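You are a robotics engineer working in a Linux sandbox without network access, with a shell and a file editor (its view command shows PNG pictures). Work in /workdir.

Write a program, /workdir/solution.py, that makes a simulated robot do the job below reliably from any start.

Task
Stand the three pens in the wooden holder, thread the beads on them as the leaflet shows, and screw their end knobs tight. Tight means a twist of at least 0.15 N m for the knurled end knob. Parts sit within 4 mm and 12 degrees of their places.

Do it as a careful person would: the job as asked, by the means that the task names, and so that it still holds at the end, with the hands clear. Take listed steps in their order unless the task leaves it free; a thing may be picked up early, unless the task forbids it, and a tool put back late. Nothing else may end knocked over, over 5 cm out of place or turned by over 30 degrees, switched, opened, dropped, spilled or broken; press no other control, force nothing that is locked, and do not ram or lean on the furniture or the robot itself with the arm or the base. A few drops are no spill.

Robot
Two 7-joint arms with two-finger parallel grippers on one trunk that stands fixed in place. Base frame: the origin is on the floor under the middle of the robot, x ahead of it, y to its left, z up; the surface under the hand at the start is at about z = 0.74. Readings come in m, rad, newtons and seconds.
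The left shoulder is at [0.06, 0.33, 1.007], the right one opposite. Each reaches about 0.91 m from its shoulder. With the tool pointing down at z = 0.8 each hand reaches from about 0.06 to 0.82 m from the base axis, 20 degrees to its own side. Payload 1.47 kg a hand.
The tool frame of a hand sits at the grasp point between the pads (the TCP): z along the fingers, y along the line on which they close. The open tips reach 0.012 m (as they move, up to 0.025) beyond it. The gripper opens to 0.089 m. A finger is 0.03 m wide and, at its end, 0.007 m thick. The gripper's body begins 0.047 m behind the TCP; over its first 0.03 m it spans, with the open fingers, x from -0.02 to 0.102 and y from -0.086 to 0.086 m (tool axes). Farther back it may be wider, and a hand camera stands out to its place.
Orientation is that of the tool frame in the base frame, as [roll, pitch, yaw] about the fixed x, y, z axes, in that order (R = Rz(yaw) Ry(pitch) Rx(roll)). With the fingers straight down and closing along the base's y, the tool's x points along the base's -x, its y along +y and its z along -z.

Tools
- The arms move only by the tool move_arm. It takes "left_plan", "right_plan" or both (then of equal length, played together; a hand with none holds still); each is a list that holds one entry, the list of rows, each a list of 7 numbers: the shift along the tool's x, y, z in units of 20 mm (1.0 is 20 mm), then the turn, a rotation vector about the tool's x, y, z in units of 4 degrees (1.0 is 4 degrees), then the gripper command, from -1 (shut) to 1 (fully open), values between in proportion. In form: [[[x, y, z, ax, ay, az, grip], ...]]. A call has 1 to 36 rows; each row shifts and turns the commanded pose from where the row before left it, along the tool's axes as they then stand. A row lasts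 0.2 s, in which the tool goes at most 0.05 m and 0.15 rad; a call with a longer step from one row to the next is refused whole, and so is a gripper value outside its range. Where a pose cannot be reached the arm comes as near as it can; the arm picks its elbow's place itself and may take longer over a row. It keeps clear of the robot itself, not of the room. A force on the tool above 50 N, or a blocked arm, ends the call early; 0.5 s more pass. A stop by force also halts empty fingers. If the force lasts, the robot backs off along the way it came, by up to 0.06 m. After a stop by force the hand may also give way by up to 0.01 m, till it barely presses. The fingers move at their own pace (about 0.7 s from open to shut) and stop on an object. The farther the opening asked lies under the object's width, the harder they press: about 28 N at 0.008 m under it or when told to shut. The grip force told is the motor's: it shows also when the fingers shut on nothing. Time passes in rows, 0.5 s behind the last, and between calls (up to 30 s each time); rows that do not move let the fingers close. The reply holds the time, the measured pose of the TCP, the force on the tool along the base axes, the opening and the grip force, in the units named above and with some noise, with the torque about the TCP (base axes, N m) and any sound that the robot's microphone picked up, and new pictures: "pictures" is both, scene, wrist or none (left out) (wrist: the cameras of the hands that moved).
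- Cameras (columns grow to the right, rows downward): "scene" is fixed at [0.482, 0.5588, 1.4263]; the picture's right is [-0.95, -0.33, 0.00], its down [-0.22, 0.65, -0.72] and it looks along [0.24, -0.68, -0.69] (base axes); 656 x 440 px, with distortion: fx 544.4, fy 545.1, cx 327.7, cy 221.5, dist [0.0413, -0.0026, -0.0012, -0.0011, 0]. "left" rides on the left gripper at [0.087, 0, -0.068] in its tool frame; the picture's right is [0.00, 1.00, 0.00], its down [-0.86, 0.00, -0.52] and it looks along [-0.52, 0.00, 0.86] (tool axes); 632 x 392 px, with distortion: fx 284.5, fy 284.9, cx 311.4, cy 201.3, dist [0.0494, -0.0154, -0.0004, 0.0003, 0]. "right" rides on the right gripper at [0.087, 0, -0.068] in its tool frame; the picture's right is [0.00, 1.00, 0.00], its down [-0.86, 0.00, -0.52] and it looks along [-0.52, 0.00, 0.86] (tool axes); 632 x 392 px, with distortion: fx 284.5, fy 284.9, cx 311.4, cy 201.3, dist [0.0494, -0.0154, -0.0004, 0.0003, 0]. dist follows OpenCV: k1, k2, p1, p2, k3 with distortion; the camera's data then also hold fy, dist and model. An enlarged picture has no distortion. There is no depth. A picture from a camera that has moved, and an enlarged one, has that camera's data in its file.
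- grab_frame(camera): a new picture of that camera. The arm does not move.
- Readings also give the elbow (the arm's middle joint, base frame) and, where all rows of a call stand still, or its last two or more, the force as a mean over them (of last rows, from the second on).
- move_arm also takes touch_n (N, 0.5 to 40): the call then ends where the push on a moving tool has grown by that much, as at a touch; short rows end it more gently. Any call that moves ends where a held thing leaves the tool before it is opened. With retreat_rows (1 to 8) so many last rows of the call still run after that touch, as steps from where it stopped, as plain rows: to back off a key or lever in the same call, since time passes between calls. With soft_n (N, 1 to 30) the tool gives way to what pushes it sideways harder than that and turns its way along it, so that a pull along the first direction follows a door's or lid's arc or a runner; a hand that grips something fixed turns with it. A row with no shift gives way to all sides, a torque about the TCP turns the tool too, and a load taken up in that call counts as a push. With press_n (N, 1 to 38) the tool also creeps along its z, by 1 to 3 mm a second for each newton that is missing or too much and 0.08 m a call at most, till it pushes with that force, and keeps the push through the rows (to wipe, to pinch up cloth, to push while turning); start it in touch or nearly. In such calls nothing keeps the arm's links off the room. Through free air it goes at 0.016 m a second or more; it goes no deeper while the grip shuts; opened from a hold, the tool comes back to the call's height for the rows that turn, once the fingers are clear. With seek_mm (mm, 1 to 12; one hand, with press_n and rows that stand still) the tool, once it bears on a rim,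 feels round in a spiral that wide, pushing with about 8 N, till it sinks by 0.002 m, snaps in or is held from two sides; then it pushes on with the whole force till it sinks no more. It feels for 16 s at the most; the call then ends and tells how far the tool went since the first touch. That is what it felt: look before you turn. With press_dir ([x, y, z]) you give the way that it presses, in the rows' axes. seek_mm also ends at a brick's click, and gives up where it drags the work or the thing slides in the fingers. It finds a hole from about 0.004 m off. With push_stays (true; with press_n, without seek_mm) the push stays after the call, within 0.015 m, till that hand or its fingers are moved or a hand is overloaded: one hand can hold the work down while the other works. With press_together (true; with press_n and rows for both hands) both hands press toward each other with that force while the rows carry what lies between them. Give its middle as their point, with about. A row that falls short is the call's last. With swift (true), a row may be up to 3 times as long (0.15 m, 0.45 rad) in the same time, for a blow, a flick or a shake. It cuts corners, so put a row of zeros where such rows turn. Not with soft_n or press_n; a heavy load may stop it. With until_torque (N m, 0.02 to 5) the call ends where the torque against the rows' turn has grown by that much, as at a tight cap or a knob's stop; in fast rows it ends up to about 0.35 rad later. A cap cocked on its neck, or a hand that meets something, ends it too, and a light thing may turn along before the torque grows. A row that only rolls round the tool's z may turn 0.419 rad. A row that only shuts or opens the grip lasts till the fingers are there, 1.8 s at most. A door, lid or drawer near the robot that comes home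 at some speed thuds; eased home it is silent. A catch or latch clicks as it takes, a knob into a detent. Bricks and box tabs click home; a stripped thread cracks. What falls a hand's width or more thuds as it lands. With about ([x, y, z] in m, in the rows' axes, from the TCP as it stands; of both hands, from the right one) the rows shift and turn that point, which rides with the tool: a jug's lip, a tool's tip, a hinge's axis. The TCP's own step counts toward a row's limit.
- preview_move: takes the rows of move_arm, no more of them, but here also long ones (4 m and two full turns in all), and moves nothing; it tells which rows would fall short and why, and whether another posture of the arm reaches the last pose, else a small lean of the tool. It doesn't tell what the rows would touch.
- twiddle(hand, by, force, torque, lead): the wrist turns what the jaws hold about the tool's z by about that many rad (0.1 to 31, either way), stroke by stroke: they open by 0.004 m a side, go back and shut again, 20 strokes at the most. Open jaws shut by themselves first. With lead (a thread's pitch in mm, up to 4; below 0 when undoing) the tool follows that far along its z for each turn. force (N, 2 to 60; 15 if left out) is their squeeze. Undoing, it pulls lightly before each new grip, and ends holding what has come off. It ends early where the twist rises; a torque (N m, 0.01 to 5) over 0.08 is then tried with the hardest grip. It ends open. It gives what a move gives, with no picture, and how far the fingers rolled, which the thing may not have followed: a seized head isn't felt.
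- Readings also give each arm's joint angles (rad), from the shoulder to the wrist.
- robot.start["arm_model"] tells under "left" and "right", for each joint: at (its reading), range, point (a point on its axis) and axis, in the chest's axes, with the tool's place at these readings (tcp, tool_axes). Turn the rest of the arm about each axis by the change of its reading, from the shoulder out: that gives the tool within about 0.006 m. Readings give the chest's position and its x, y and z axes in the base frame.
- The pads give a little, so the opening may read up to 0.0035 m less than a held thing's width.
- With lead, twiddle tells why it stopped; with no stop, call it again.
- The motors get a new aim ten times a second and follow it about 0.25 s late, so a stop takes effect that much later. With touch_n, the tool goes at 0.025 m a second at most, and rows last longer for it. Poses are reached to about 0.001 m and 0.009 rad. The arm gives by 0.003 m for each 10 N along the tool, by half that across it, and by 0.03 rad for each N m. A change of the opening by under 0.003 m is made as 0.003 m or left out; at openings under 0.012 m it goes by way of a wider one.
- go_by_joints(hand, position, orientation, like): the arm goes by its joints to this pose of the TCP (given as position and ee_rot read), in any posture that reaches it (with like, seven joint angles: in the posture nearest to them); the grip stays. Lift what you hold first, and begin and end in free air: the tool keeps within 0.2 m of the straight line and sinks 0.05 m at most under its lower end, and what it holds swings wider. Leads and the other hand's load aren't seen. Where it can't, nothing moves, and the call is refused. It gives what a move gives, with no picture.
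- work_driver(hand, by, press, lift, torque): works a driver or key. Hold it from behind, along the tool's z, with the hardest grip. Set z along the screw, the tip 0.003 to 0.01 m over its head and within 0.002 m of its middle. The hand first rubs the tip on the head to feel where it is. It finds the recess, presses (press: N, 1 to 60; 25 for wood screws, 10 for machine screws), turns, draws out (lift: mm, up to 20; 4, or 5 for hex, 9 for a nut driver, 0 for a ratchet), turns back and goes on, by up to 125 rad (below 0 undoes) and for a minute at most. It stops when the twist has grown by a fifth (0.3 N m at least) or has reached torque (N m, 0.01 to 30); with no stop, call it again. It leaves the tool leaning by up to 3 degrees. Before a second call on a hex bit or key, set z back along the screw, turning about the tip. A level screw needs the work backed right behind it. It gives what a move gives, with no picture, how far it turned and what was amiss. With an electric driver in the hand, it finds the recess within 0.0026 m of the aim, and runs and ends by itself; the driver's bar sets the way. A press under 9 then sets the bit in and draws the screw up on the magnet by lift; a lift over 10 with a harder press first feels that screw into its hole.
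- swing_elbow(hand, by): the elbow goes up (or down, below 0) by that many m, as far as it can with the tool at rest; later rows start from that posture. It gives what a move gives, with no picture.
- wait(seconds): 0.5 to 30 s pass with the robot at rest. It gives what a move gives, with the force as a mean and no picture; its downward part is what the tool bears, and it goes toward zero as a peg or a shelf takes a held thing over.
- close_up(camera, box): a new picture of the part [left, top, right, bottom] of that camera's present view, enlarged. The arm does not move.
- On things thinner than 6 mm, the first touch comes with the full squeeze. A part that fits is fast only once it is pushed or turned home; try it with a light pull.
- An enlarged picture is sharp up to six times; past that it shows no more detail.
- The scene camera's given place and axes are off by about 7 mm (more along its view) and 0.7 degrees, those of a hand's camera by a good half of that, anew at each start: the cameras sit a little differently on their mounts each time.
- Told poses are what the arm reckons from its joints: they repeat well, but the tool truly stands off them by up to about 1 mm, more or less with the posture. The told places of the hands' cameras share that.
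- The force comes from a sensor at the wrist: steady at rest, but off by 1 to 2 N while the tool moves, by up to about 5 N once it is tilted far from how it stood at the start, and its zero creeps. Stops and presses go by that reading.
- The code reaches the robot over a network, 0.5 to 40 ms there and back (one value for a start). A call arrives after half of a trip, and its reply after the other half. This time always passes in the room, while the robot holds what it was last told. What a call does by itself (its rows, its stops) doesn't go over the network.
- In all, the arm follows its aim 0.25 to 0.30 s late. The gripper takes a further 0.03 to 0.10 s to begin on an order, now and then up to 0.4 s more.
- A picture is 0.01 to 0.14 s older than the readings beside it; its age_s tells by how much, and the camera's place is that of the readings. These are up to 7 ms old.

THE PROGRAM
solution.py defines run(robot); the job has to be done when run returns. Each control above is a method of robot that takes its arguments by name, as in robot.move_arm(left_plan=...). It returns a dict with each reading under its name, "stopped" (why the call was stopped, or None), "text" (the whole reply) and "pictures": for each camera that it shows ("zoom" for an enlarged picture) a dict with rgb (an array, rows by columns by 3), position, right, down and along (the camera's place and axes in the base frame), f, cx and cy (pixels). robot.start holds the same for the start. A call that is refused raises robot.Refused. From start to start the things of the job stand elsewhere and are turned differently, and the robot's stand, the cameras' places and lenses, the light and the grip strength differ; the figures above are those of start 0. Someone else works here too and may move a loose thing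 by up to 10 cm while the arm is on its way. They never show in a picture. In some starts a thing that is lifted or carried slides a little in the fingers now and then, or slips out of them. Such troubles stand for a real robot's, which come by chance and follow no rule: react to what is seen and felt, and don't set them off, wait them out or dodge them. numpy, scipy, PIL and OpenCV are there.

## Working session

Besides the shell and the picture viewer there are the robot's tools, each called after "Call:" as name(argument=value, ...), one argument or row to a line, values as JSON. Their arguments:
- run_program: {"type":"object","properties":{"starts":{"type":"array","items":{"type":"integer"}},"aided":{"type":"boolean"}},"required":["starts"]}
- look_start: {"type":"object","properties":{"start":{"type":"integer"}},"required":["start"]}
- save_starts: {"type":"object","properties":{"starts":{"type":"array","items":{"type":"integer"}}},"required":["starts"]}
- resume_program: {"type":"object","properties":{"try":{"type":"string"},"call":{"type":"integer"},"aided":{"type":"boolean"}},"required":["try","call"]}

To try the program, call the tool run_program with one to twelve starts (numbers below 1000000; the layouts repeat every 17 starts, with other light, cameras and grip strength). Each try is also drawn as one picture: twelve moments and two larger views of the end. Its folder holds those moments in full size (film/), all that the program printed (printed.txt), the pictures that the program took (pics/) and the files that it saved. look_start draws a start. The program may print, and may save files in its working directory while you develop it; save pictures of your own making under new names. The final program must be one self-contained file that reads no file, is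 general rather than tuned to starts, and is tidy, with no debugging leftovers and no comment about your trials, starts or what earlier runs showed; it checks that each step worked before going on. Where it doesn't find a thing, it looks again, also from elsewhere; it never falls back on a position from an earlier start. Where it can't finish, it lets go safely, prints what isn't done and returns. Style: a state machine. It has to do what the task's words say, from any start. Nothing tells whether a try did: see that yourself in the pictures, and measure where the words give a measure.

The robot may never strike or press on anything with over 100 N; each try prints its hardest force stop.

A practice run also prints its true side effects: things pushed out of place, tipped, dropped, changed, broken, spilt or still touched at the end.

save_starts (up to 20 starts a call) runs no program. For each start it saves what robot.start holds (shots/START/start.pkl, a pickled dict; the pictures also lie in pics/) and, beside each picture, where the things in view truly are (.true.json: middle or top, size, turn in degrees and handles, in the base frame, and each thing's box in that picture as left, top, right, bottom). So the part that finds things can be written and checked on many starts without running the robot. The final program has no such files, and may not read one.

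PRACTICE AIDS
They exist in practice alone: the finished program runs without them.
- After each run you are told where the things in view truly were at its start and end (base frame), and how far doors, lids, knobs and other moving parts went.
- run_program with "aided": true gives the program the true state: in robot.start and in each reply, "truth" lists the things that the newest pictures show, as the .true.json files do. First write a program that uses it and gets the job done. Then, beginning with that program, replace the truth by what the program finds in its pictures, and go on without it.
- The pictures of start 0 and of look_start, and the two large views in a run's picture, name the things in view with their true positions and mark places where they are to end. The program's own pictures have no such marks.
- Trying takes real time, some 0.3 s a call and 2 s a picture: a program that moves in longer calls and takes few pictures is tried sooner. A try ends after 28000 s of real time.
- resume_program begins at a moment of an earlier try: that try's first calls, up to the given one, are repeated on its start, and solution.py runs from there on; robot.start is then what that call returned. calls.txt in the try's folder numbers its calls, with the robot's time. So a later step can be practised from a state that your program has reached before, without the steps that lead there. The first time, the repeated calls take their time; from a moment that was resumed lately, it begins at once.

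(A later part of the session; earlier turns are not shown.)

```bash
cd /workdir && cat dev/p6_bench.py
```

```text
# ------------------------------------------------------------------ the leaflet

BEAD_LAYERS = ((ROUND, 'round', ('white', 'orange', 'green')),
               (FLOWER, 'flower', ('red', 'white', 'yellow')),
               (ROUND, 'round', ('yellow', 'blue', 'pink')))
ROD_TOP = PEN_SEATED + PEN_LENGTH
STACK_FOOT = PEN_SEATED + COLLAR_TOP


class Part:
    """One step of the leaflet: what goes into or onto which hole. A pen has no shape or layer."""

    def __init__(self, name, colour, hole, shape=None, layer=None):
        self.name, self.colour, self.hole, self.shape, self.layer = name, colour, hole, shape, layer
        self.pose = None            # where it was last seen lying
        self.view = None            # and the picture of that
        self.near = None            # where to look for it first
        self.blocked = []           # azimuths at which the fingers met something beside it
        self.misses = 0             # how often it has missed its rod
        self.turned = 0.0           # how far a knob has been run down
        self.placed = False
        self.done = False

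    @property
    def seat(self):
        """The height of a threaded part's middle."""
        return STACK_FOOT + (self.layer + 0.5) * PART_HEIGHT


def leaflet_steps():
    pens = list(zip(HOLES, PEN_COLOURS))
    parts = [Part(f'{colour} pen', colour, hole) for hole, colour in pens]
    for layer, (shape, kind, colours) in enumerate(BEAD_LAYERS):
        parts += [Part(f'{colour} {kind} bead', colour, hole, shape, layer) for hole, colour in zip(HOLES, colours)]
    return parts + [Part(f'knob of the {colour} pen', 'grey', hole, KNOB, 3) for hole, colour in pens]


# ------------------------------------------------------------------ the bench

WORK_SPOT = upright([0.415, 0.02, HOLDER_TOP], 16 * DEG)
LOW_TRAVEL = TABLE + 0.065
GRIP_DEPTH = 18 * MM        # how far past the TCP a bead's or knob's middle is held
OVERHEAD = 0.062            # with the hand this far back, its camera looks almost straight down on a thing
PLAY = 5 * MM               # between an open finger and the thing


class Bench:
    """What the robot knows of the table, and how its hands look at it and get about on it."""

    def __init__(self, robot):
        self.left, self.right = self.hands = Hand(robot, 'left'), Hand(robot, 'right')
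        self.hand = self.left
        self.parts = leaflet_steps()
        self.holder = None
        self.holder_lost = False

    def other(self, hand):
        return self.left if hand is self.right else self.right

    @property
    def row(self):
        """The direction of the holder's row of holes, away from the robot."""
        return wrap(bearing(self.holder.R[:, 0]), np.pi)

    def on_axis(self, part, z):
        return at_height(self.holder(HOLES[part.hole]), z)

    # ---- getting about

    def obstacles(self):
        """Points (x, y, z, radius) that cover the holder and what stands in it."""
        grid = np.mgrid[-85:86:10, -37.5:38:12.5, -30:1:15].reshape(3, -1).T * MM
        points = [np.c_[self.holder(grid), np.zeros(len(grid))]]
        for part in self.parts:
            if part.placed and part.shape:
                points.append([[*self.on_axis(part, part.seat), part.shape.radius]])
            elif part.placed:
                points.append([[*self.on_axis(part, z), 8 * MM if z < STACK_FOOT - 5 * MM else 3 * MM]
                               for z in np.arange(HOLDER_TOP, ROD_TOP, 5 * MM)])
        return np.vstack(points)

    def use(self, hand):
        """Let that hand work, with the other one out of its way."""
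        self.park(self.other(hand))
        self.hand = hand

    def park(self, hand):
        spot = Pose([0.46, 0.34 * hand.side, 0.96], tool_axes(-25 * DEG * hand.side, 10 * DEG))
        if norm(hand.aim.p - spot.p) > 0.02:
            self.travel(hand, spot)
            hand.unwind()

    def travel(self, hand, target, floor=LOW_TRAVEL):
        """Go to the pose by the lowest way that keeps clear of the holder and the pens."""
        if target is None:
            raise Trouble('the place is out of reach')
        hand.lift_elbow()
        obstacles = self.obstacles() if self.holder else None
        for z in np.arange(floor, 0.98, 0.015):
            stops = hand.raised(hand.aim, z), hand.raised(target, z), target
            if obstacles is None:
                break
            gaps = [hand.clearance(pose, obstacles) for pose in hand.path(stops, 0.012)]
            if min(gaps) >= min(gaps[0], gaps[-1], 0.022) - MM:
                break
        hand.go(*stops)

    def come_sideways(self, hand, point, azimuth):
        """Go to the point with the fingers down, then raise them halfway towards the azimuth.

        Turning first and raising afterwards leaves the wrist above the hand, clear of the table.
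        """
        self.travel(hand, Pose(point, tool_axes(azimuth)))
        hand.lift_elbow(0.37)
        hand.go(Pose(point, tool_axes(azimuth, 45 * DEG)))

    def clear_spot(self, hand, wanted, size, shifts):
        """The pose nearest to the wanted one at which a patch of that size is bare table."""
        aside = 0.5 * hand.side if hand.held else 0.0
        self.travel(hand, hand.viewpoint(at_height(wanted.p, TABLE), 0.0, 0.34, aside, -0.22, 10 * DEG))
        plan = Plan(hand.look(), TABLE, wanted.p - 0.22, wanted.p + 0.22, 2 * MM)
        busy = plan.edges() | ~plan.seen
        holder = plan.covered(np.vstack([holder_corners(self.holder, 0.02, z) for z in (0, -HOLDER_SIZE[2])]))
        busy = busy & ~holder if wanted is WORK_SPOT else busy | holder
        room = cv2.distanceTransform((~busy).astype(np.uint8), cv2.DIST_L2, 3) * plan.step
        patch = np.mgrid[-0.5:0.5:21j, -0.5:0.5:11j, 0:1].reshape(3, -1).T * [*size[:2], 0]

        def cost(shift):
            return norm(shift) + 20 * max(0.0, 0.014 - plan.at(room, wanted(patch) + shift).min())

        best = min((np.array([x, y, 0.0]) for x, y in itertools.product(*shifts)), key=cost)
        print('   spot', best, round(cost(best), 3), plan.at(room, wanted(patch) + best).min())  #DBG
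        if plan.at(room, wanted(patch) + best).min() < 2 * MM:
            raise Trouble('there is no bare place on the table')
        return wanted.shifted(best)

    # ---- the holder

    def calibrate_on_holder(self, hand, azimuth):
        """Look at the holes from several sides to learn how the camera sits; gives the pictures."""
        hand.opening = 0.02
        views = []
        for turned, distance, right in ((0, 0.28, 0), (0, 0.17, 0.6), (0, 0.17, -0.6), (-80, 0.16, 0), (80, 0.16, 0)):
            pose = hand.viewpoint(self.holder.p, azimuth + turned * DEG, distance, right)
            if pose:
                self.travel(hand, pose)
                views.append(hand.look(self.holder.p, 0.14))
        found = calibrate(views, self.holder)
        print('   calibration', hand.name, len(views), found and (found[0].p / MM, rotvec(found[0].R) / DEG, found[1].p, round(found[2] / MM, 2)))  #DBG
        if found is None or found[2] > 0.5 * MM:
            raise Trouble('the holes of the holder were not seen well')
        hand.fix, holder, _ = found
        self.holder = upright(at_height(holder.p, HOLDER_TOP), bearing(holder.R[:, 0]))
        for view in views:
            view.pose = view.told * hand.fix
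        return views

    def accept_holder(self, holder):
        """Take the new pose, keeping which end is which; gives how far the holder has moved."""
        before = self.holder or holder
        if holder.R[:, 0] @ before.R[:, 0] < 0:
            holder = holder * upright([0, 0, 0], np.pi)
        self.holder = holder
        return np.abs(holder_corners(holder) - holder_corners(before)).max()

    def track_holder(self, hand, allowed=8 * MM):
        """Bring the holder's pose up to date from where the hand is."""
        view = hand.look()
        holder = (fit_holder(view, self.holder) or fit_holder(view, self.holder, 15 * MM, (0, 8, -8, 16, -16))
                  or spot_holder(view))
        if holder is None:
            self.holder_lost = True
            raise Trouble('the holder is not where it was')
        moved = self.accept_holder(holder)
        if moved > 1.5 * MM: print('   holder moved', round(moved / MM, 1))  #DBG
        if moved > allowed:
            raise Trouble('the holder was moved')

    def holder_is_handy(self):
        off = np.abs(self.holder.p - WORK_SPOT.p)
        return off[0] < 0.05 and off[1] < 0.1 and abs(self.row - bearing(WORK_SPOT.R[:, 0])) < 8 * DEG

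    def plan_carry(self, spot):
        """The easiest hand, grip (in the holder's axes) and end pose to bring the holder to the spot."""
        plans = []
        for hand, end, pitch, back, flip in itertools.product(
                self.hands, (0, np.pi), np.arange(0, 46, 15) * DEG, (0, 0.02, 0.04), (0, np.pi)):
            grip = Pose(-back * heading(end) - 7 * MM * UP, tool_axes(end, pitch))
            goal = spot * upright([0, 0, 0], flip)
            poses = [self.holder * grip, goal * grip]
            if all(hand.can_reach(pose.shifted(UP * lift)) for pose in poses for lift in (0, 0.06)):
                twists = [abs(hand.twist(pose)) for pose in poses]
                cost = pitch + 25 * back + 5 * hand.stretch(poses[0]) + 0.15 * sum(np.square(twists))
                plans.append((cost, hand, grip, goal))
        if not plans:
            raise Trouble('the holder is out of reach')
        return min(plans, key=lambda plan: plan[0])[1:]

    # ---- finding parts

    def lookouts(self, part):
        """Hands and the points to look at: where the part should be, its tray, then the whole table."""
        hand = self.right if part.shape in (ROUND, FLOWER) else self.left
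        if part.near is not None:
            yield self.left if part.near[1] > 0.05 else self.right if part.near[1] < -0.05 else hand, part.near
        for x, y in ((0.7, 0.22), (0.42, 0.14), (0.68, 0.0), (0.5, 0.0), (0.55, 0.38), (0.8, 0.2)):
            for who in (hand, self.other(hand)):
                yield who, np.array([x, y * who.side, TABLE])

    def note_place(self, part):
        """Remember where the part lies, as the place to look first for it and for those of its tray."""
        part.near = part.pose.p if part.shape else part.pose([0, 0, 0.07])
        for other in self.parts:
            if other.near is None and other.shape is KNOB:
                if not part.shape and other.hole == part.hole:
                    other.near = part.pose([0, 0, -0.035])
            elif other.near is None and bool(other.shape) == bool(part.shape):
                other.near = part.near

    def hidden_by_pens(self, view, point):
        """Whether the picture shows a standing pen or its beads in front of that point."""
        ray = unit(point - view.eye)
        tops = self.obstacles()
        tops = tops[tops[:, 3] > 0]
        return bool(np.any(np.linalg.norm(np.cross(tops[:, :3] - view.eye, ray), axis=1) < tops[:, 3] + 2 * MM))

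    def see_pen(self, hand, part):
        wide = hand.look()
        for middle, yaw in pen_spots(wide, part.colour):
            if self.hidden_by_pens(wide, middle):
                continue
            view = hand.look(middle, 0.19)
            fit = max((fit_lying_pen(view, lying_pen(view.on_level(view.project(middle), z), yaw + half))
                       for half in (0, np.pi) for z in (PEN_ON_RAILS, TABLE + 7 * MM)), key=lambda fit: fit.share)
            if rod_contrast(view, end_for_end(fit.pose)) > rod_contrast(view, fit.pose):
                fit = fit_lying_pen(view, end_for_end(fit.pose))
            print('   candidate', middle, fit.pose.p, fit.pose.axis, rounded(fit.support), round(rod_contrast(view, fit.pose), 2))  #DBG
            if (fit.support.get('barrel', 0) > 0.5 and rod_contrast(view, fit.pose) > 0.08
                    and pen_colour(view, fit.pose) == part.colour):
                return fit.pose, view
        return None, None

    def knob_spots(self, hand, around):
        for x, y in ((0, 0), (-0.07, -0.12), (-0.07, 0.12), (0.07, -0.12), (0.07, 0.12)):
            view = hand.look(around + [x, y, 0], 0.15)
            for orientations in (KNOB.standing(), KNOB.toppled()):
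                yield from ((view, spot) for spot in outline_spots(view, KNOB, orientations)[:3])

    def see_turned(self, hand, part, around):
        if part.shape is KNOB:
            spots = self.knob_spots(hand, around)
        else:
            wide = hand.look()
            spots = ((wide, spot) for spot in colour_spots(wide, part.colour))
        tried = []
        for source, spot in spots:
            if self.hidden_by_pens(source, spot) or any(norm(spot - old) < 5 * MM for old in tried):
                continue
            tried.append(spot)
            view = hand.look(spot, 0.08)
            pose = identify(view, part.shape, spot)
            if pose and (part.shape is KNOB or colour_at(view, pose.p) == part.colour):
                return pose, view
        return None, None

    # ---- planning grasps

    def pen_grasp(self, hand, pen, backwards=False):
        """The tool pose on a lying pen, or None. It leans so that the wrist is high once the pen is upright."""
        on_rails = pen([0, 0, 0.05])[2] > PEN_ON_RAILS - 4 * MM
        along, depth, most = (55 * MM, 15 * MM, 12) if on_rails else (66 * MM, 20 * MM, 2)
        way = -pen.axis if backwards else pen.axis
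        obstacles = self.obstacles()
        for lean in np.arange(most, -2, -1) * DEG:
            axes = tool_axes(bearing(way), np.arcsin(way[2]) - lean)
            grasp = Pose(pen([0, 0, along]) - axes[:, 2] * depth, axes)
            if hand.can_reach(grasp, 3 * MM) and hand.clearance(grasp, obstacles, 0.026) > 2 * MM:
                return grasp
        return None

    def turned_grasp(self, hand, part):
        """The best tool pose on a bead or knob, or None. A toppled one is taken by the fingers' corners."""
        pose, radius = part.pose, part.shape.radius
        usual = hand.outward(pose.p) / 2
        if pose.axis[2] > 0.9:
            azimuths = bearing(pose.R[:, 0]) + (18 + np.arange(10) * 36) * DEG
            azimuths = azimuths if part.shape.petals else usual + np.arange(24) * 15 * DEG
            ways = itertools.product(azimuths, (0.0, 9 * MM, -9 * MM), np.array([0, 10, -10, 20]) * DEG)
        elif pose.axis[2] < -0.9:
            ways = itertools.product(usual + np.arange(12) * 30 * DEG, [-10 * MM], [0.0])
        else:
            ends = (1, -1) if part.shape is not KNOB and pose.axis[2] < 0.35 else (1,)
            ways = [(bearing(end * pose.axis), -10 * MM, 0.0) for end in ends]
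        plan = Plan(part.view, pose.p[2], pose.p - 0.04, pose.p + 0.04)
        busy = plan.edges() & ~plan.covered(pose(1.25 * part.shape.surface[::23]))
        ends = np.array([[x, side * (radius + PLAY + y), FINGERTIP] for x in np.linspace(-18, 18, 19) * MM
                         for y in np.linspace(-1, 11, 7) * MM for side in (1, -1)])
        floor = pose(part.shape.surface)[:, 2].min() + 2 * MM
        obstacles, best = self.obstacles(), (np.inf, None)
        for azimuth, aside, pitch in ways:
            axes = tool_axes(azimuth, pitch)
            grasp = Pose(pose.p - axes @ [aside, 0, GRIP_DEPTH], axes)
            lift = max(0.0, floor - grasp(ends)[:, 2].min())
            grasp = grasp * Pose([0, 0, -lift])
            cost = (0.25 * abs(wrap(azimuth - usual)) + 60 * abs(aside) + 4 * abs(pitch)
                    + 2.5 * np.sqrt(plan.at(busy, grasp(ends)).mean())
                    + 2 * sum(abs(wrap(azimuth - old, np.pi)) < 25 * DEG for old in part.blocked))
            if (cost < best[0] and lift < 4 * MM and hand.can_reach(grasp)
                    and hand.clearance(grasp, obstacles, 2 * (radius + PLAY)) > 2 * MM):
                best = cost, grasp
        return best[1]

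    def grasp_for(self, hand, part):
        if part.shape:
            return self.turned_grasp(hand, part)
        return self.pen_grasp(hand, part.pose) or self.pen_grasp(hand, part.pose, backwards=True)

    # ---- measuring

    def refit_pen(self, hand, part):
        view = hand.look(part.pose([0, 0, 0.065]), 0.15)
        fit = fit_lying_pen(view, part.pose)
        print('   pen', (fit.pose.p - part.pose.p) / MM, rounded(fit.support))  #DBG
        if fit.support.get('barrel', 0) < 0.5 or rod_contrast(view, fit.pose) < rod_contrast(view, end_for_end(fit.pose)):
            raise Trouble(f'the {part.name} is not where it was')
        part.pose = fit.pose

    def refit_turned(self, hand, part, earlier=None):
        """Bring a lying part's pose up to date, with an earlier picture for its height; gives the picture."""
        view = hand.look(part.pose.p, 0.04)
        standing = part.pose.axis[2] > 0.9
        fit = fit_resting(view, part.shape, part.pose.p, [part.pose.R], 4 * MM if earlier else 8 * MM)
        if earlier:
            fit = Fit([earlier, view], part.shape, fit.pose,
                      spread(2, 2, 2, 0.2 if standing else 5, 5 if part.shape.petals else 0.01), behind_fingers,
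                      reaches=(12, 7, 4, 3, 2))
        print('   part', (fit.pose.p - part.pose.p) / MM, fit.pose.p / MM, rounded(fit.support))  #DBG
        if fit.share < 0.45:
            raise Trouble(f'the {part.name} is not where it was')
        part.pose = upright(fit.pose.p, bearing(fit.pose.R[:, 0])) if standing else fit.pose
        return view

    def measure_pen(self, hand, part):
        """Bring up to date how the pen lies in the fingers."""
        view = hand.look()
        was = view.tool * hand.held
        starts = [search(view, pen_outline, was.nudged([0, 0, 0, 0, 0, spin]), spread(3, 0.5, 6, 0.01, 0.01),
                         12 * MM, behind_fingers)[0] for spin in (0.0, 30 * DEG)]
        unsure = [2 * MM, MM, 5 * MM, 0.5 * DEG, 5 * DEG, 2 * DEG]
        fit = Fit([view], pen_outline, starts[hand.width < 12.4 * MM], unsure, behind_fingers, reaches=(10, 7, 4, 3, 2))
        d = was.inverse() * fit.pose  #DBG
        print('   held pen', d.p / MM, rotvec(d.R) / DEG, rounded(fit.support), hand.width)  #DBG
        if fit.share < 0.4 or not hand.holding:
            hand.unsure = True
            raise Trouble(f'the {part.name} has slid in the fingers')
        hand.held = view.tool.inverse() * fit.pose

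    def measure_turned(self, hand, part):
        """Bring up to date how the bead or knob sits in the fingers."""
        view = hand.look(hand.pose(hand.held.p), 0.04)
        was = view.tool * hand.held
        fits = []
        for tilt in np.array([0, 12, -12, 25, -25]) * DEG:
            start = Pose(was.p, turn(tilt * view.tool.R[:, 1]) @ was.R)
            pose, _ = search(view, part.shape, start, spread(2, 2, 3, 0.01, 0.01), 8 * MM, behind_fingers)
            fits.append(Fit([view], part.shape, pose, spread(1.5, 1.5, 3, 4, 5 if part.shape.petals else 0.01),
                            behind_fingers))
            if fits[-1].share > 0.72:
                break
        fit = max(fits, key=lambda fit: fit.share)
        held = view.tool.inverse() * fit.pose
        print('   held', held.p / MM, hand.held.p / MM, held.axis, [round(f.share, 2) for f in fits], hand.width)  #DBG
        if fit.share < 0.4 or not hand.holding:
            hand.unsure = True
            raise Trouble(f'the {part.name} has slid in the fingers')
        # One picture tells the direction well and the distance poorly, so the least slide is assumed.
        ray = unit(held.p - view.tool.local(view.eye))
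        slid = (held.p - hand.held.p) * [1, 0, 1]
        doubt = 1 / (1 + (0.3 + norm(np.cross(slid, ray)) / MM) ** 2)
        tilted = angle_between(held.axis, hand.held.axis) > 3.5 * DEG
        hand.held = Pose(held.p - doubt * (slid @ ray) * ray, held.R if tilted else hand.held.R)

    def see_rod(self, hand, part):
        """Where the top of the part's rod is."""
        guess = upright(self.on_axis(part, ROD_TOP))
        view = hand.look(guess.p, 0.03)

        def outline(eye):
            return rod_outline(eye, min(ROD_TOP - part.seat + PART_HEIGHT / 2, 15 * MM))

        pose, _ = search(view, outline, guess, spread(3, 3, 0.01, 0.01, 0.01), 5 * MM)
        fit = Fit([view], outline, pose, spread(1, 1, 0.1, 1, 0.01), reaches=(4, 3, 2))
        print('   rod', (fit.pose.p - guess.p) / MM, rounded(fit.support))  #DBG
        if fit.share < 0.4:
            raise Trouble('the rod is not in sight')
        return fit.pose.p

    def see_standing(self, hand, part):
        """The pose of the pen that stands in the part's hole, or None."""
        pen = Pose(self.on_axis(part, PEN_SEATED), self.holder.R)
        fit = fit_standing_pen(hand.look(pen([0, 0, 0.085]), 0.13), pen)
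        print('   standing', (fit.pose.p - pen.p) / MM, fit.pose.axis, rounded(fit.support))  #DBG
        return fit.pose if fit.support.get('barrel', 0) > 0.45 and abs(fit.pose.p[2] - PEN_SEATED) < 8 * MM else None

    def see_threaded(self, hand, part):
        """The pose of the bead or knob on its rod, or None."""
        seat = self.on_axis(part, part.seat)
        fit = fit_resting(hand.look(seat, 0.045), part.shape, seat, part.shape.standing(), 6 * MM)
        print('   threaded', (fit.pose.p - seat) / MM, rounded(fit.support))  #DBG
        return fit.pose if fit.share > 0.5 and norm(fit.pose.p - seat) < 8 * MM else None
```

```bash
cd /workdir && cat dev/p7_job.py
```

```text
# ------------------------------------------------------------------ the job

TOUCH = 4.0                 # N
THREAD_PITCH = 0.5 * MM
THREAD_TRAVEL = 3 * MM      # from where a knob's thread takes to where it meets the beads
SNUG = 0.09                 # N m
TIGHT = 0.16                # N m, with a margin over the 0.15 that is asked
KNOB_GRIP = 17.5 * MM       # the TCP's height over the knob's middle, with the fingertips on the knob alone
LOW_KNOB_GRIPS = np.array([14.5, 14.0, 13.5]) * MM      # and with them on the top bead's shoulder too
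SWING = 150 * DEG           # how far the wrist turns to each side
BARREL_GRIP = HOLDER_TOP + 0.03
NUDGES = np.array([[0, 0, 0], [0, 0, 0], [1, 0, 0], [-1, 0, 0], [0, 1, 0], [0, -1, 0]]) * 1.3 * MM
MOST_TROUBLES = 9           # for one step


class Job(Bench):
    """The state machine. Each state is a method that gives the next state or raises Trouble."""

    def __init__(self, robot):
        super().__init__(robot)
        self.part = None
        self.ready = False          # the holder is at the work spot and both cameras are calibrated
        self.troubles = 0

    def run(self, state=None):
        state = state or self.survey
        while state:
            try:
                state = state()
            except Trouble as trouble:
                print(f'Trouble: {trouble}.')
                self.troubles += 1
                state = self.recover if self.troubles <= MOST_TROUBLES else self.give_up

    # ---- the holder

    def survey(self):
        """Look over the table and learn its colour in each camera."""
        for hand in self.hands:
            hand.opening = 0.02
            hand.lift_elbow()
            hand.go(Pose([0.45, 0.22 * hand.side, 1.0], tool_axes(-hand.side * 90 * DEG)))
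            hand.unwind()
            hand.go(Pose([0.54, 0.2 * hand.side, 0.99], tool_axes(0, 25 * DEG)))
            view = hand.look()
            patch = np.mgrid[0.36:0.5:0.01, -0.3:0.3:0.01, TABLE:1].reshape(3, -1).T
            hand.table = np.median(view.colours(patch), 0)
        return self.find_holder

    def find_holder(self):
        far, near = (0.58, 31), (0.42, 15)
        for x, pitch in (near, far, (0.5, 20)) if self.ready else (far, near, (0.6, 45)):
            for hand in (self.right, self.left):
                self.use(hand)
                self.travel(hand, Pose([x, 0.08 * hand.side, 0.99], tool_axes(0, pitch * DEG)), 0.95)
                holder = spot_holder(hand.look())
                if holder:
                    self.accept_holder(holder)
                    self.holder_lost = False
                    return self.next_part if self.ready else self.fetch_holder
        raise Trouble('the holder is not in sight')

    def fetch_holder(self):
        """Set the holder down near the robot, where both hands reach it from above and from the side."""
        if self.holder_is_handy():
            return self.calibrate
        spot = self.clear_spot(self.hand, WORK_SPOT, HOLDER_SIZE,
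                               (np.arange(-15, 11, 5) * MM, np.arange(-70, 71, 10) * MM))
        hand, grip, goal = self.plan_carry(spot)
        self.use(hand)
        self.calibrate_on_holder(hand, hand.outward(self.holder.p))
        hand.opening = FULL_OPENING
        self.travel(hand, (self.holder * grip).shifted(UP * 0.055))
        self.track_holder(hand)
        hand.go((self.holder * grip).shifted(UP * 0.035))
        hand.go(self.holder * grip, step=0.005, touch_n=8)
        hand.grip(0)
        if abs(hand.width - HOLDER_SIZE[1]) > 4 * MM:
            raise Trouble('the holder is not in the fingers')
        lift = UP * 0.03
        between = Pose(0.3 * self.holder.p + 0.7 * goal.p, self.holder.R)
        hand.go(hand.aim.shifted(lift), step=0.006)
        hand.go((between * grip).shifted(lift), (goal * grip).shifted(lift), step=0.02)
        hand.move((goal * grip).shifted(-3 * MM * UP), step=0.004, touch_n=TOUCH + 2)
        hand.grip(FULL_OPENING)
        hand.rise(HOLDER_TOP + 0.06)
        self.holder = goal
        self.track_holder(hand, np.inf)
        if not self.holder_is_handy():
            raise Trouble('the holder has not come to the work spot')
        return self.calibrate

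    def calibrate(self):
        """Calibrate both cameras at the work spot and tell the holder's front by its lettering."""
        ink = {1: 0.0, -1: 0.0}
        for hand in (self.hand, self.other(self.hand)):
            self.use(hand)
            for view in self.calibrate_on_holder(hand, self.row):
                aside = self.holder.local(view.eye)[1]
                if abs(aside) > 0.08:
                    side = int(np.sign(aside))
                    ink[side] = max(ink[side], lettering(view, self.holder, side))
        print('   ink', ink)  #DBG
        if max(ink.values()) < 1.5 * min(ink.values()):
            raise Trouble('the lettering of the holder was not seen')
        if ink[1] > ink[-1]:
            self.holder = self.holder * upright([0, 0, 0], np.pi)
        # The pens go in from the near end on, so that the hand never passes one that stands.
        self.parts[:3] = sorted(self.parts[:3], key=lambda pen: self.on_axis(pen, TABLE)[0])
        self.ready, self.troubles = True, 0
        return self.next_part

    # ---- fetching a part

    def next_part(self):
        part = next((part for part in self.parts if not part.done), None)
        if part is not self.part:
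            self.part, self.troubles = part, 0
        if part is None:
            return self.finish
        if not self.parts[0].placed and not self.holder_is_handy():
            self.ready = False
            return self.fetch_holder
        for hand in self.hands:
            if hand.held:
                self.use(hand)
                return self.after_pick()
        return self.check_part if part.placed else self.find_part

    def find_part(self):
        part = self.part
        for hand, point in self.lookouts(part):
            pitch = np.interp(point[0], (0.5, 0.7), (5, 20)) * DEG
            pose = hand.viewpoint(at_height(point, TABLE), hand.outward(point) / 2, 0.30, down=-0.2, pitch=pitch)
            if pose is None:
                continue
            self.use(hand)
            hand.opening = 0.02
            self.travel(hand, pose)
            part.pose, part.view = self.see_turned(hand, part, point) if part.shape else self.see_pen(hand, part)
            if part.pose:
                if part.shape in (ROUND, FLOWER) and part.pose.axis[2] < 0:
                    part.pose = part.pose * Pose([0, 0, 0], turn([np.pi, 0, 0]))
                self.note_place(part)
                for taker in (hand, self.other(hand)) if part.shape else self.hands:
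                    if self.grasp_for(taker, part):
                        self.use(taker)
                        return self.pick_turned if part.shape else self.pick_pen
                raise Trouble(f'the {part.name} cannot be reached')
        raise Trouble(f'the {part.name} is not in sight')

    def pick_pen(self):
        hand, part = self.hand, self.part
        hand.opening = 0.026
        self.travel(hand, hand.raised(self.grasp_for(hand, part), part.pose.p[2] + 0.04))
        self.refit_pen(hand, part)
        grasp = self.grasp_for(hand, part)
        if grasp is None:
            raise Trouble(f'the {part.name} cannot be reached')
        hand.go(grasp.shifted(UP * 0.02))
        hand.go(grasp, step=0.004, touch_n=TOUCH + 2)
        self.refit_pen(hand, part)
        hand.grip(0)
        if not 10.5 * MM < hand.width < 15 * MM:
            raise Trouble(f'the {part.name} is not in the fingers')
        held = hand.pose.inverse() * part.pose
        hand.held = Pose(held.p * [1, 0, 1], frame_along(held.axis * [1, 0, 1], [0, 0, -1]))
        hand.rise(LOW_TRAVEL + 0.01)
        return self.after_pick()

    def pick_turned(self):
        hand, part = self.hand, self.part
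        hand.opening = 2 * (part.shape.radius + PLAY)
        grip = self.turned_grasp(hand, part).shifted(-part.pose.p)
        azimuth, obstacles = hand.azimuth(grip.shifted(part.pose.p)), self.obstacles()
        print('   grasp', hand.name, round(azimuth / DEG), grip.local([0, 0, 0]) / MM, grip.axis)  #DBG
        overheads = [grip.shifted(part.pose.p - OVERHEAD * heading(azimuth) + UP * z) for z in (0.035, 0.09, 0.17)]
        self.travel(hand, next((pose for pose in overheads
                                if hand.can_reach(pose) and hand.clearance(pose, obstacles) > 0.01), None))
        overhead = self.refit_turned(hand, part)
        self.travel(hand, grip.shifted(part.pose.p + UP * 0.024), TABLE + 0.05)
        self.refit_turned(hand, part, overhead)
        grasp = grip.shifted(part.pose.p)
        hand.go(grasp.shifted(UP * 0.017), settle=0)
        if hand.move(grasp, step=0.004, touch_n=TOUCH) and hand.pose.p[2] > grasp.p[2] + 1.5 * MM:
            part.blocked.append(azimuth)
            raise Trouble(f'the fingers met something beside the {part.name}')
        hand.grip(0)
        if abs(hand.width - 2 * part.shape.radius + MM) > 3.5 * MM:
            raise Trouble(f'the {part.name} is not in the fingers')
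        held = hand.pose.inverse() * part.pose
        if part.shape is not KNOB and held.axis[0] < -0.8:
            held = held * Pose([0, 0, 0], turn([np.pi, 0, 0]))
        hand.held, part.blocked = Pose(held.p * [1, 0, 1], held.R), []
        hand.rise(LOW_TRAVEL)
        return self.after_pick()

    def after_pick(self):
        """The state that suits the way in which the hand holds the part."""
        hand, part = self.hand, self.part
        axis = hand.held.axis
        if hand.unsure:
            return self.lay_down
        if part.shape is None:
            return self.stand_pen if hand is self.left and axis[0] > 0.9 and -0.45 < axis[2] < 0.06 else self.lay_down
        if axis[2] > -0.88:
            return self.lay_down
        return self.start_knob if part.shape is KNOB else self.thread_bead

    def lay_down(self):
        """Set the held part on the bare table, a bead or knob as upright as can be, to take it anew."""
        hand, part = self.hand, self.part
        self.troubles += 1
        if part.shape:
            shifts = np.arange(-20, 61, 10) * MM, np.arange(0, 101, 10) * MM * hand.side
            wanted = upright([0.37, self.holder.p[1] + 0.13 * hand.side, TABLE])
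            spot = self.clear_spot(hand, wanted, [0.05, 0.05], shifts)
            tilt = np.arctan2(hand.held.axis[0], -hand.held.axis[2])
            pitch = np.clip(tilt + 2 * np.pi * (tilt < -2), -12 * DEG, 63 * DEG)
            azimuth = -100 * DEG * hand.side if pitch > 25 * DEG else 0.0
            axes = tool_axes(azimuth, pitch)
            if pitch > 25 * DEG:
                self.come_sideways(hand, at_height(spot.p, 0.88), azimuth)
            corners = hand.held(part.shape.surface[::7])
        else:
            shifts = np.arange(-20, 61, 10) * MM, np.arange(0, 81, 10) * MM
            spot = self.clear_spot(hand, upright([0.39, self.holder.p[1] + 0.18, TABLE], 60 * DEG), [0.16, 0.05], shifts)
            way = np.sign(hand.held.axis[0])
            azimuth = 60 * DEG if way > 0 else -120 * DEG if hand is self.left else 180 * DEG
            axes = tool_axes(azimuth, np.clip(np.arcsin(way * hand.held.axis[2]), -0.25, 0.25))
            corners = hand.held(np.vstack([hexagon(12 * MM, z) for z in BARREL] + [[0, 0, 0], [0, 0, PEN_LENGTH]]))
        corners = np.vstack([corners, [[x, 0, FINGERTIP + MM] for x in (-0.015, 0.015)]]) @ axes.T
        down = Pose(spot.p - at_height(axes @ [hand.held.p[0] * bool(part.shape), 0, GRIP_DEPTH], corners[:, 2].min()), axes)
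        self.travel(hand, down.shifted(UP * 0.02))
        hand.move(down.shifted(-MM * UP), step=0.003, touch_n=TOUCH)
        hand.grip(hand.width + 2 * PLAY)
        hand.held, hand.unsure, part.near = None, False, spot.p
        hand.go(hand.aim.shifted(UP * 0.03), step=0.006)
        self.withdraw(hand)
        return self.find_part if self.troubles <= MOST_TROUBLES else self.give_up

    # ---- pens

    def seated_pen_pose(self, hand):
        """The tool pose with the held pen home in its hole, the hand coming from its own side."""
        tip = self.on_axis(self.part, PEN_SEATED)
        poses = [upright(tip, self.row + k * 60 * DEG) * hand.held.inverse() for k in range(6)]
        return min(poses, key=lambda pose: abs(wrap(bearing(pose.axis) + 115 * DEG)))

    def beside_hole(self, part):
        """Where the left hand waits, and from where it looks, when it works on that hole."""
        azimuth = self.row - 120 * DEG
        return self.on_axis(part, 0.87) - 0.115 * heading(azimuth) + [0.05, 0, 0], azimuth

    def stand_pen(self):
        hand, part = self.hand, self.part
        depth = HOLDER_TOP - PEN_SEATED
        waiting, azimuth = self.beside_hole(part)
        self.come_sideways(hand, waiting, azimuth)
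        self.track_holder(hand)
        hand.go(Pose(waiting, self.seated_pen_pose(hand).R))
        self.measure_pen(hand, part)
        if self.after_pick() != self.stand_pen:
            return self.lay_down
        hand.go(self.seated_pen_pose(hand).shifted(UP * (depth + 0.018)))
        self.measure_pen(hand, part)
        hole = self.holder * Pose(HOLES[part.hole])
        fit = Fit([hand.look(hole.p, 0.06)], hole_outline, hole, spread(2, 2, 0.1, 0.01, 1), behind_fingers)
        print('   hole', (fit.pose.p - hole.p) / MM, round(fit.share, 2), fit.count, hand.read('joint angles'))  #DBG
        if fit.count > 8 and fit.share < 0.3:
            raise Trouble('the hole is not under the pen')
        seated = self.seated_pen_pose(hand).shifted(NUDGES[part.misses % len(NUDGES)])
        # A hand that lies nearly level stays clear of the table and lets the pen slide the last bit.
        short = np.clip(TABLE + 0.028 - seated([BODY_BLOCK[0], 0, BODY_BLOCK[5]])[2], 0, 0.014)
        hand.go(seated.shifted(UP * (depth + 0.003)), step=0.01)
        part.placed = True
        stopped = hand.move(seated.shifted(UP * short), step=0.003, touch_n=TOUCH + 2)
        print('   seated', stopped and stopped[:20], round(short / MM), (hand.pose.p - seated.p) / MM, hand.read('contact_force'))  #DBG
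        if hand.pose.p[2] - seated.p[2] > 0.018:
            part.misses += 1
            raise Trouble(f'the {part.name} does not go into its hole')
        hand.grip(0.03)
        hand.held = None
        hand.back_off(0.05)
        hand.go(Pose(waiting, seated.R), Pose(waiting, tool_axes(azimuth, 45 * DEG)))
        return self.check_part

    # ---- beads and knobs

    def over_rod(self, hand, rod, gap):
        """The tool pose that holds the part upright, with its foot that far above the rod's top."""
        axes = tool_axes(self.row)
        axis = axes @ hand.held.axis
        axes = turn(unit(np.cross(axis, UP)) * angle_between(axis, UP)) @ axes
        return Pose(rod + UP * (gap + PART_HEIGHT / 2) - axes @ hand.held.p, axes)

    def bring_over_rod(self, hand, part):
        """Bring the held part just over its rod; gives the rod's top."""
        self.travel(hand, self.over_rod(hand, self.on_axis(part, ROD_TOP) - OVERHEAD * heading(self.row), 0.028))
        self.track_holder(hand)
        rod = self.see_rod(hand, part) + NUDGES[part.misses % len(NUDGES)]
        self.measure_turned(hand, part)
        if self.after_pick() == self.lay_down:
            raise Trouble(f'the {part.name} has tipped in the fingers')
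        hand.go(self.over_rod(hand, rod, 0.02), self.over_rod(hand, rod, 0.008), step=0.015)
        self.measure_turned(hand, part)
        hand.go(self.over_rod(hand, rod, 0.003), step=0.005)
        print('   miss', (hand.pose.p - self.over_rod(hand, rod, 0).p) / MM)  #DBG
        part.placed = True
        return rod

    def thread_bead(self):
        hand, part = self.hand, self.part
        rod = self.bring_over_rod(hand, part)
        if hand.move(self.over_rod(hand, rod, -7 * MM), step=0.002, settle=0, touch_n=TOUCH):
            part.misses += 1
            raise Trouble(f'the {part.name} does not go onto the rod')
        home = self.over_rod(hand, self.on_axis(part, ROD_TOP), part.seat - PART_HEIGHT / 2 - ROD_TOP + MM)
        hand.move(home, step=0.005, touch_n=TOUCH + 2)
        print('   home', (hand.pose.p - home.p) / MM, hand.read('contact_force'))  #DBG
        hand.grip(2 * (part.shape.radius + PLAY))
        hand.held = None
        hand.rise(ROD_TOP + FINGERTIP + 0.025)
        return self.check_part

    def start_knob(self):
        """Put the knob on the rod's end and turn it till its thread has taken."""
        hand, part = self.hand, self.part
        rod = self.bring_over_rod(hand, part)
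        hand.move(self.over_rod(hand, rod, -6 * MM), step=0.001, settle=0, touch_n=3)
        depth = self.over_rod(hand, rod, 0).p[2] - hand.pose.p[2]
        print('   depth', round(depth / MM, 2), (hand.pose.p - self.over_rod(hand, rod, 0).p) / MM)  #DBG
        if depth < 0.7 * MM or not hand.holding:
            part.misses += 1
            raise Trouble('the knob does not go onto the rod')
        start = hand.aim.shifted(-0.5 * MM * UP)
        axis = upright(start(hand.held.p))
        part.turned = min(np.pi, hand.twist(start) + 130 * DEG)
        hand.go(*[axis * upright([0, 0, 0], -angle) * axis.inverse() * start
                  for angle in np.linspace(0, part.turned, 8)[1:]])
        hand.grip(2 * (KNOB.radius + PLAY))
        hand.held = None
        hand.rise(ROD_TOP + FINGERTIP + 0.025)
        return self.check_part

    def hold_pen(self):
        """The right hand takes the barrel by its flats, so that the twist does not turn the holder."""
        hand, part = self.right, self.part
        self.use(hand)
        azimuth = self.row + 90 * DEG
        waiting = self.on_axis(part, 0.88) - 0.13 * heading(azimuth)
        hand.opening = 0.028
        self.come_sideways(hand, waiting, azimuth)
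        self.track_holder(hand)
        axes = tool_axes(azimuth, 82 * DEG)
        grip = Pose(self.on_axis(part, BARREL_GRIP) - 0.015 * axes[:, 2], axes)
        hand.go(Pose(waiting, axes), grip * Pose([0, 0, -0.04]))
        hand.go(grip, step=0.005, touch_n=TOUCH + 2)
        hand.grip(0)
        print('   keeper', hand.width, hand.read('contact_force'), hand.read('joint angles'), hand.read('elbow'))  #DBG
        if not 10 * MM < hand.width < 15 * MM:
            raise Trouble('the pen is not between the fingers')
        return self.run_down

    def on_knob(self, hand, height):
        """The tool pose at the start of a stroke, that high over the seated knob's middle."""
        point = self.part.pose.p + UP * height
        return Pose(point, tool_axes(hand.outward(point) + SWING))

    def stroke(self, height, torque):
        """Wind back, take the knob and turn it; tells whether it withstood that torque."""
        hand = self.left
        hand.roll(hand.twist(hand.aim) - SWING)
        hand.go(self.on_knob(hand, height), step=0.004, touch_n=TOUCH + 2)
        hand.grip(0)
        width = hand.width
        if abs(width - 2 * KNOB.radius) > 4 * MM:
            raise Trouble('the knob is not between the fingers')
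        turned, stopped = hand.roll(2 * SWING, push=THREAD_PITCH, until_torque=torque)
        print('   stroke', round(height / MM, 1), torque, 'turned', round(turned / DEG), round(self.part.turned + turned, 1), stopped and stopped[28:60], 'w', width, hand.width, 'z', round((hand.pose.p[2] - self.part.seat) / MM, 1), hand.read('ft_torque')[2], hand.read('contact_force'), hand.read('grasp_force'), knob_truth(self))  #DBG
        hand.grip(2 * (KNOB.radius + PLAY))
        self.part.turned += turned
        return bool(stopped) and 'torque' in stopped and width < 2 * KNOB.radius + MM

    def run_down(self):
        """The left hand turns the knob stroke by stroke till it meets the beads."""
        hand = self.hand = self.left
        part = self.part
        part.pose = upright(self.on_axis(part, part.seat))
        hand.opening = 2 * (KNOB.radius + PLAY)
        self.travel(hand, self.on_knob(hand, 0.045), 0.94)
        whole = 2 * np.pi * THREAD_TRAVEL / THREAD_PITCH

        def height():
            return THREAD_TRAVEL * max(0.0, 1 - part.turned / whole)

        knob = self.see_threaded(hand, part)
        if knob is None:
            raise Trouble('the knob is not on its pen')
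        ray = knob.p - hand.camera.p
        part.pose = upright(at_height(knob.p + ray * (part.seat + height() - knob.p[2]) / ray[2], part.seat))
        last = part.turned + 1.6 * whole
        while part.turned < last:
            if self.stroke(KNOB_GRIP + height(), SNUG):
                return self.tighten_knob
        part.turned = 0.0
        raise Trouble('the knob does not run down')

    def tighten_knob(self):
        """Turn the knob home with the fingertips holding the top bead down, then try its twist."""
        for height in LOW_KNOB_GRIPS:
            self.stroke(height, TIGHT)
        proved = any(self.stroke(KNOB_GRIP, TIGHT) for _ in range(3))
        if not proved:
            if not self.stroke(KNOB_GRIP, SNUG):
                raise Trouble('the knob does not come tight')
            print(f'The {self.part.name} is turned as far as it goes; the fingers slip before its twist is shown.')
        self.part.done = True
        self.left.rise(ROD_TOP + FINGERTIP + 0.05)
        self.park(self.left)
        self.withdraw(self.right)
        return self.next_part

    # ---- checks, troubles and the end

    def check_part(self):
        """See whether the part is where the leaflet has it."""
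        part = self.part
        if part.shape:
            hand = self.hand
            self.use(hand)
            above = self.on_axis(part, ROD_TOP + FINGERTIP + 0.025)
            if norm(hand.aim.p - above) > 0.012:
                self.travel(hand, Pose(above, tool_axes(self.row)))
            part.placed = self.see_threaded(hand, part) is not None
        else:
            hand = self.left
            self.use(hand)
            waiting, azimuth = self.beside_hole(part)
            if norm(hand.aim.p - waiting) > 0.012:
                self.come_sideways(hand, waiting, azimuth)
            self.track_holder(hand)
            part.placed = self.see_standing(hand, part) is not None
            self.withdraw(hand)
        if not part.placed:
            part.near, part.turned = self.on_axis(part, TABLE), 0.0
            raise Trouble(f'the {part.name} is not in its place')
        if part.shape is KNOB:
            return self.hold_pen
        part.done = True
        return self.next_part

    def withdraw(self, hand):
        """Bring the hand out of whatever it was doing, into free air with the fingers down."""
        if hand.opening == 0 and not hand.held:
            if hand.width > 0.05:
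                hand.move(hand.aim.shifted(-0.04 * UP), step=0.004, touch_n=TOUCH + 2)
            hand.grip(min(max(hand.width + 2.4 * PLAY, 0.028), FULL_OPENING))
        if hand.aim.axis[2] > -0.8:
            if hand.held:
                hand.go(hand.aim.shifted(UP * max(0.0, 0.865 - hand.aim.p[2])), step=0.008)
            if self.holder and norm((hand.aim.p - self.holder.p)[:2]) < 0.11:
                hand.back_off(0.07)
            hand.rise(0.88)
            hand.go(Pose(hand.aim.p, tool_axes(hand.azimuth(hand.aim))))
        elif self.holder and hand.clearance(hand.aim, self.obstacles()) < 0.02:
            hand.rise(ROD_TOP + FINGERTIP + 0.03)
        else:
            hand.rise(LOW_TRAVEL + 0.01)

    def recover(self):
        """Take stock after a trouble: keep what is still held, get clear, and go on from what is seen."""
        for hand in self.hands:
            if hand.held and hand.holding:
                self.part.placed = False
            elif hand.held:
                self.part.near = hand.pose(hand.held.p if self.part.shape else [0, 0, 0])
                hand.held, hand.unsure = None, False
            self.withdraw(hand)
        if not self.ready or self.holder_lost:
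            return self.find_holder
        return self.next_part

    def give_up(self):
        """Set down what is held and leave the rest as it is."""
        for hand in self.hands:
            try:
                if hand.held and hand.holding:
                    self.withdraw(hand)
                    self.travel(hand, Pose([0.38, 0.2 * hand.side, LOW_TRAVEL], tool_axes(0.0)))
                    hand.move(hand.aim.shifted((TABLE + FINGERTIP - LOW_TRAVEL) * UP), step=0.003, touch_n=TOUCH)
                hand.held = None
                self.withdraw(hand)
            except Trouble as trouble:
                print(f'Trouble: {trouble}.')
        return self.finish

    def finish(self):
        for hand in self.hands:
            try:
                self.park(hand)
            except Trouble as trouble:
                print(f'Trouble: {trouble}.')
        left_over = [part.name for part in self.parts if not part.done]
        print('Not done: ' + ', '.join(left_over) + '.' if left_over else 'All three pens are done.')
        return None


def run(robot):
    Job(robot).run()
```

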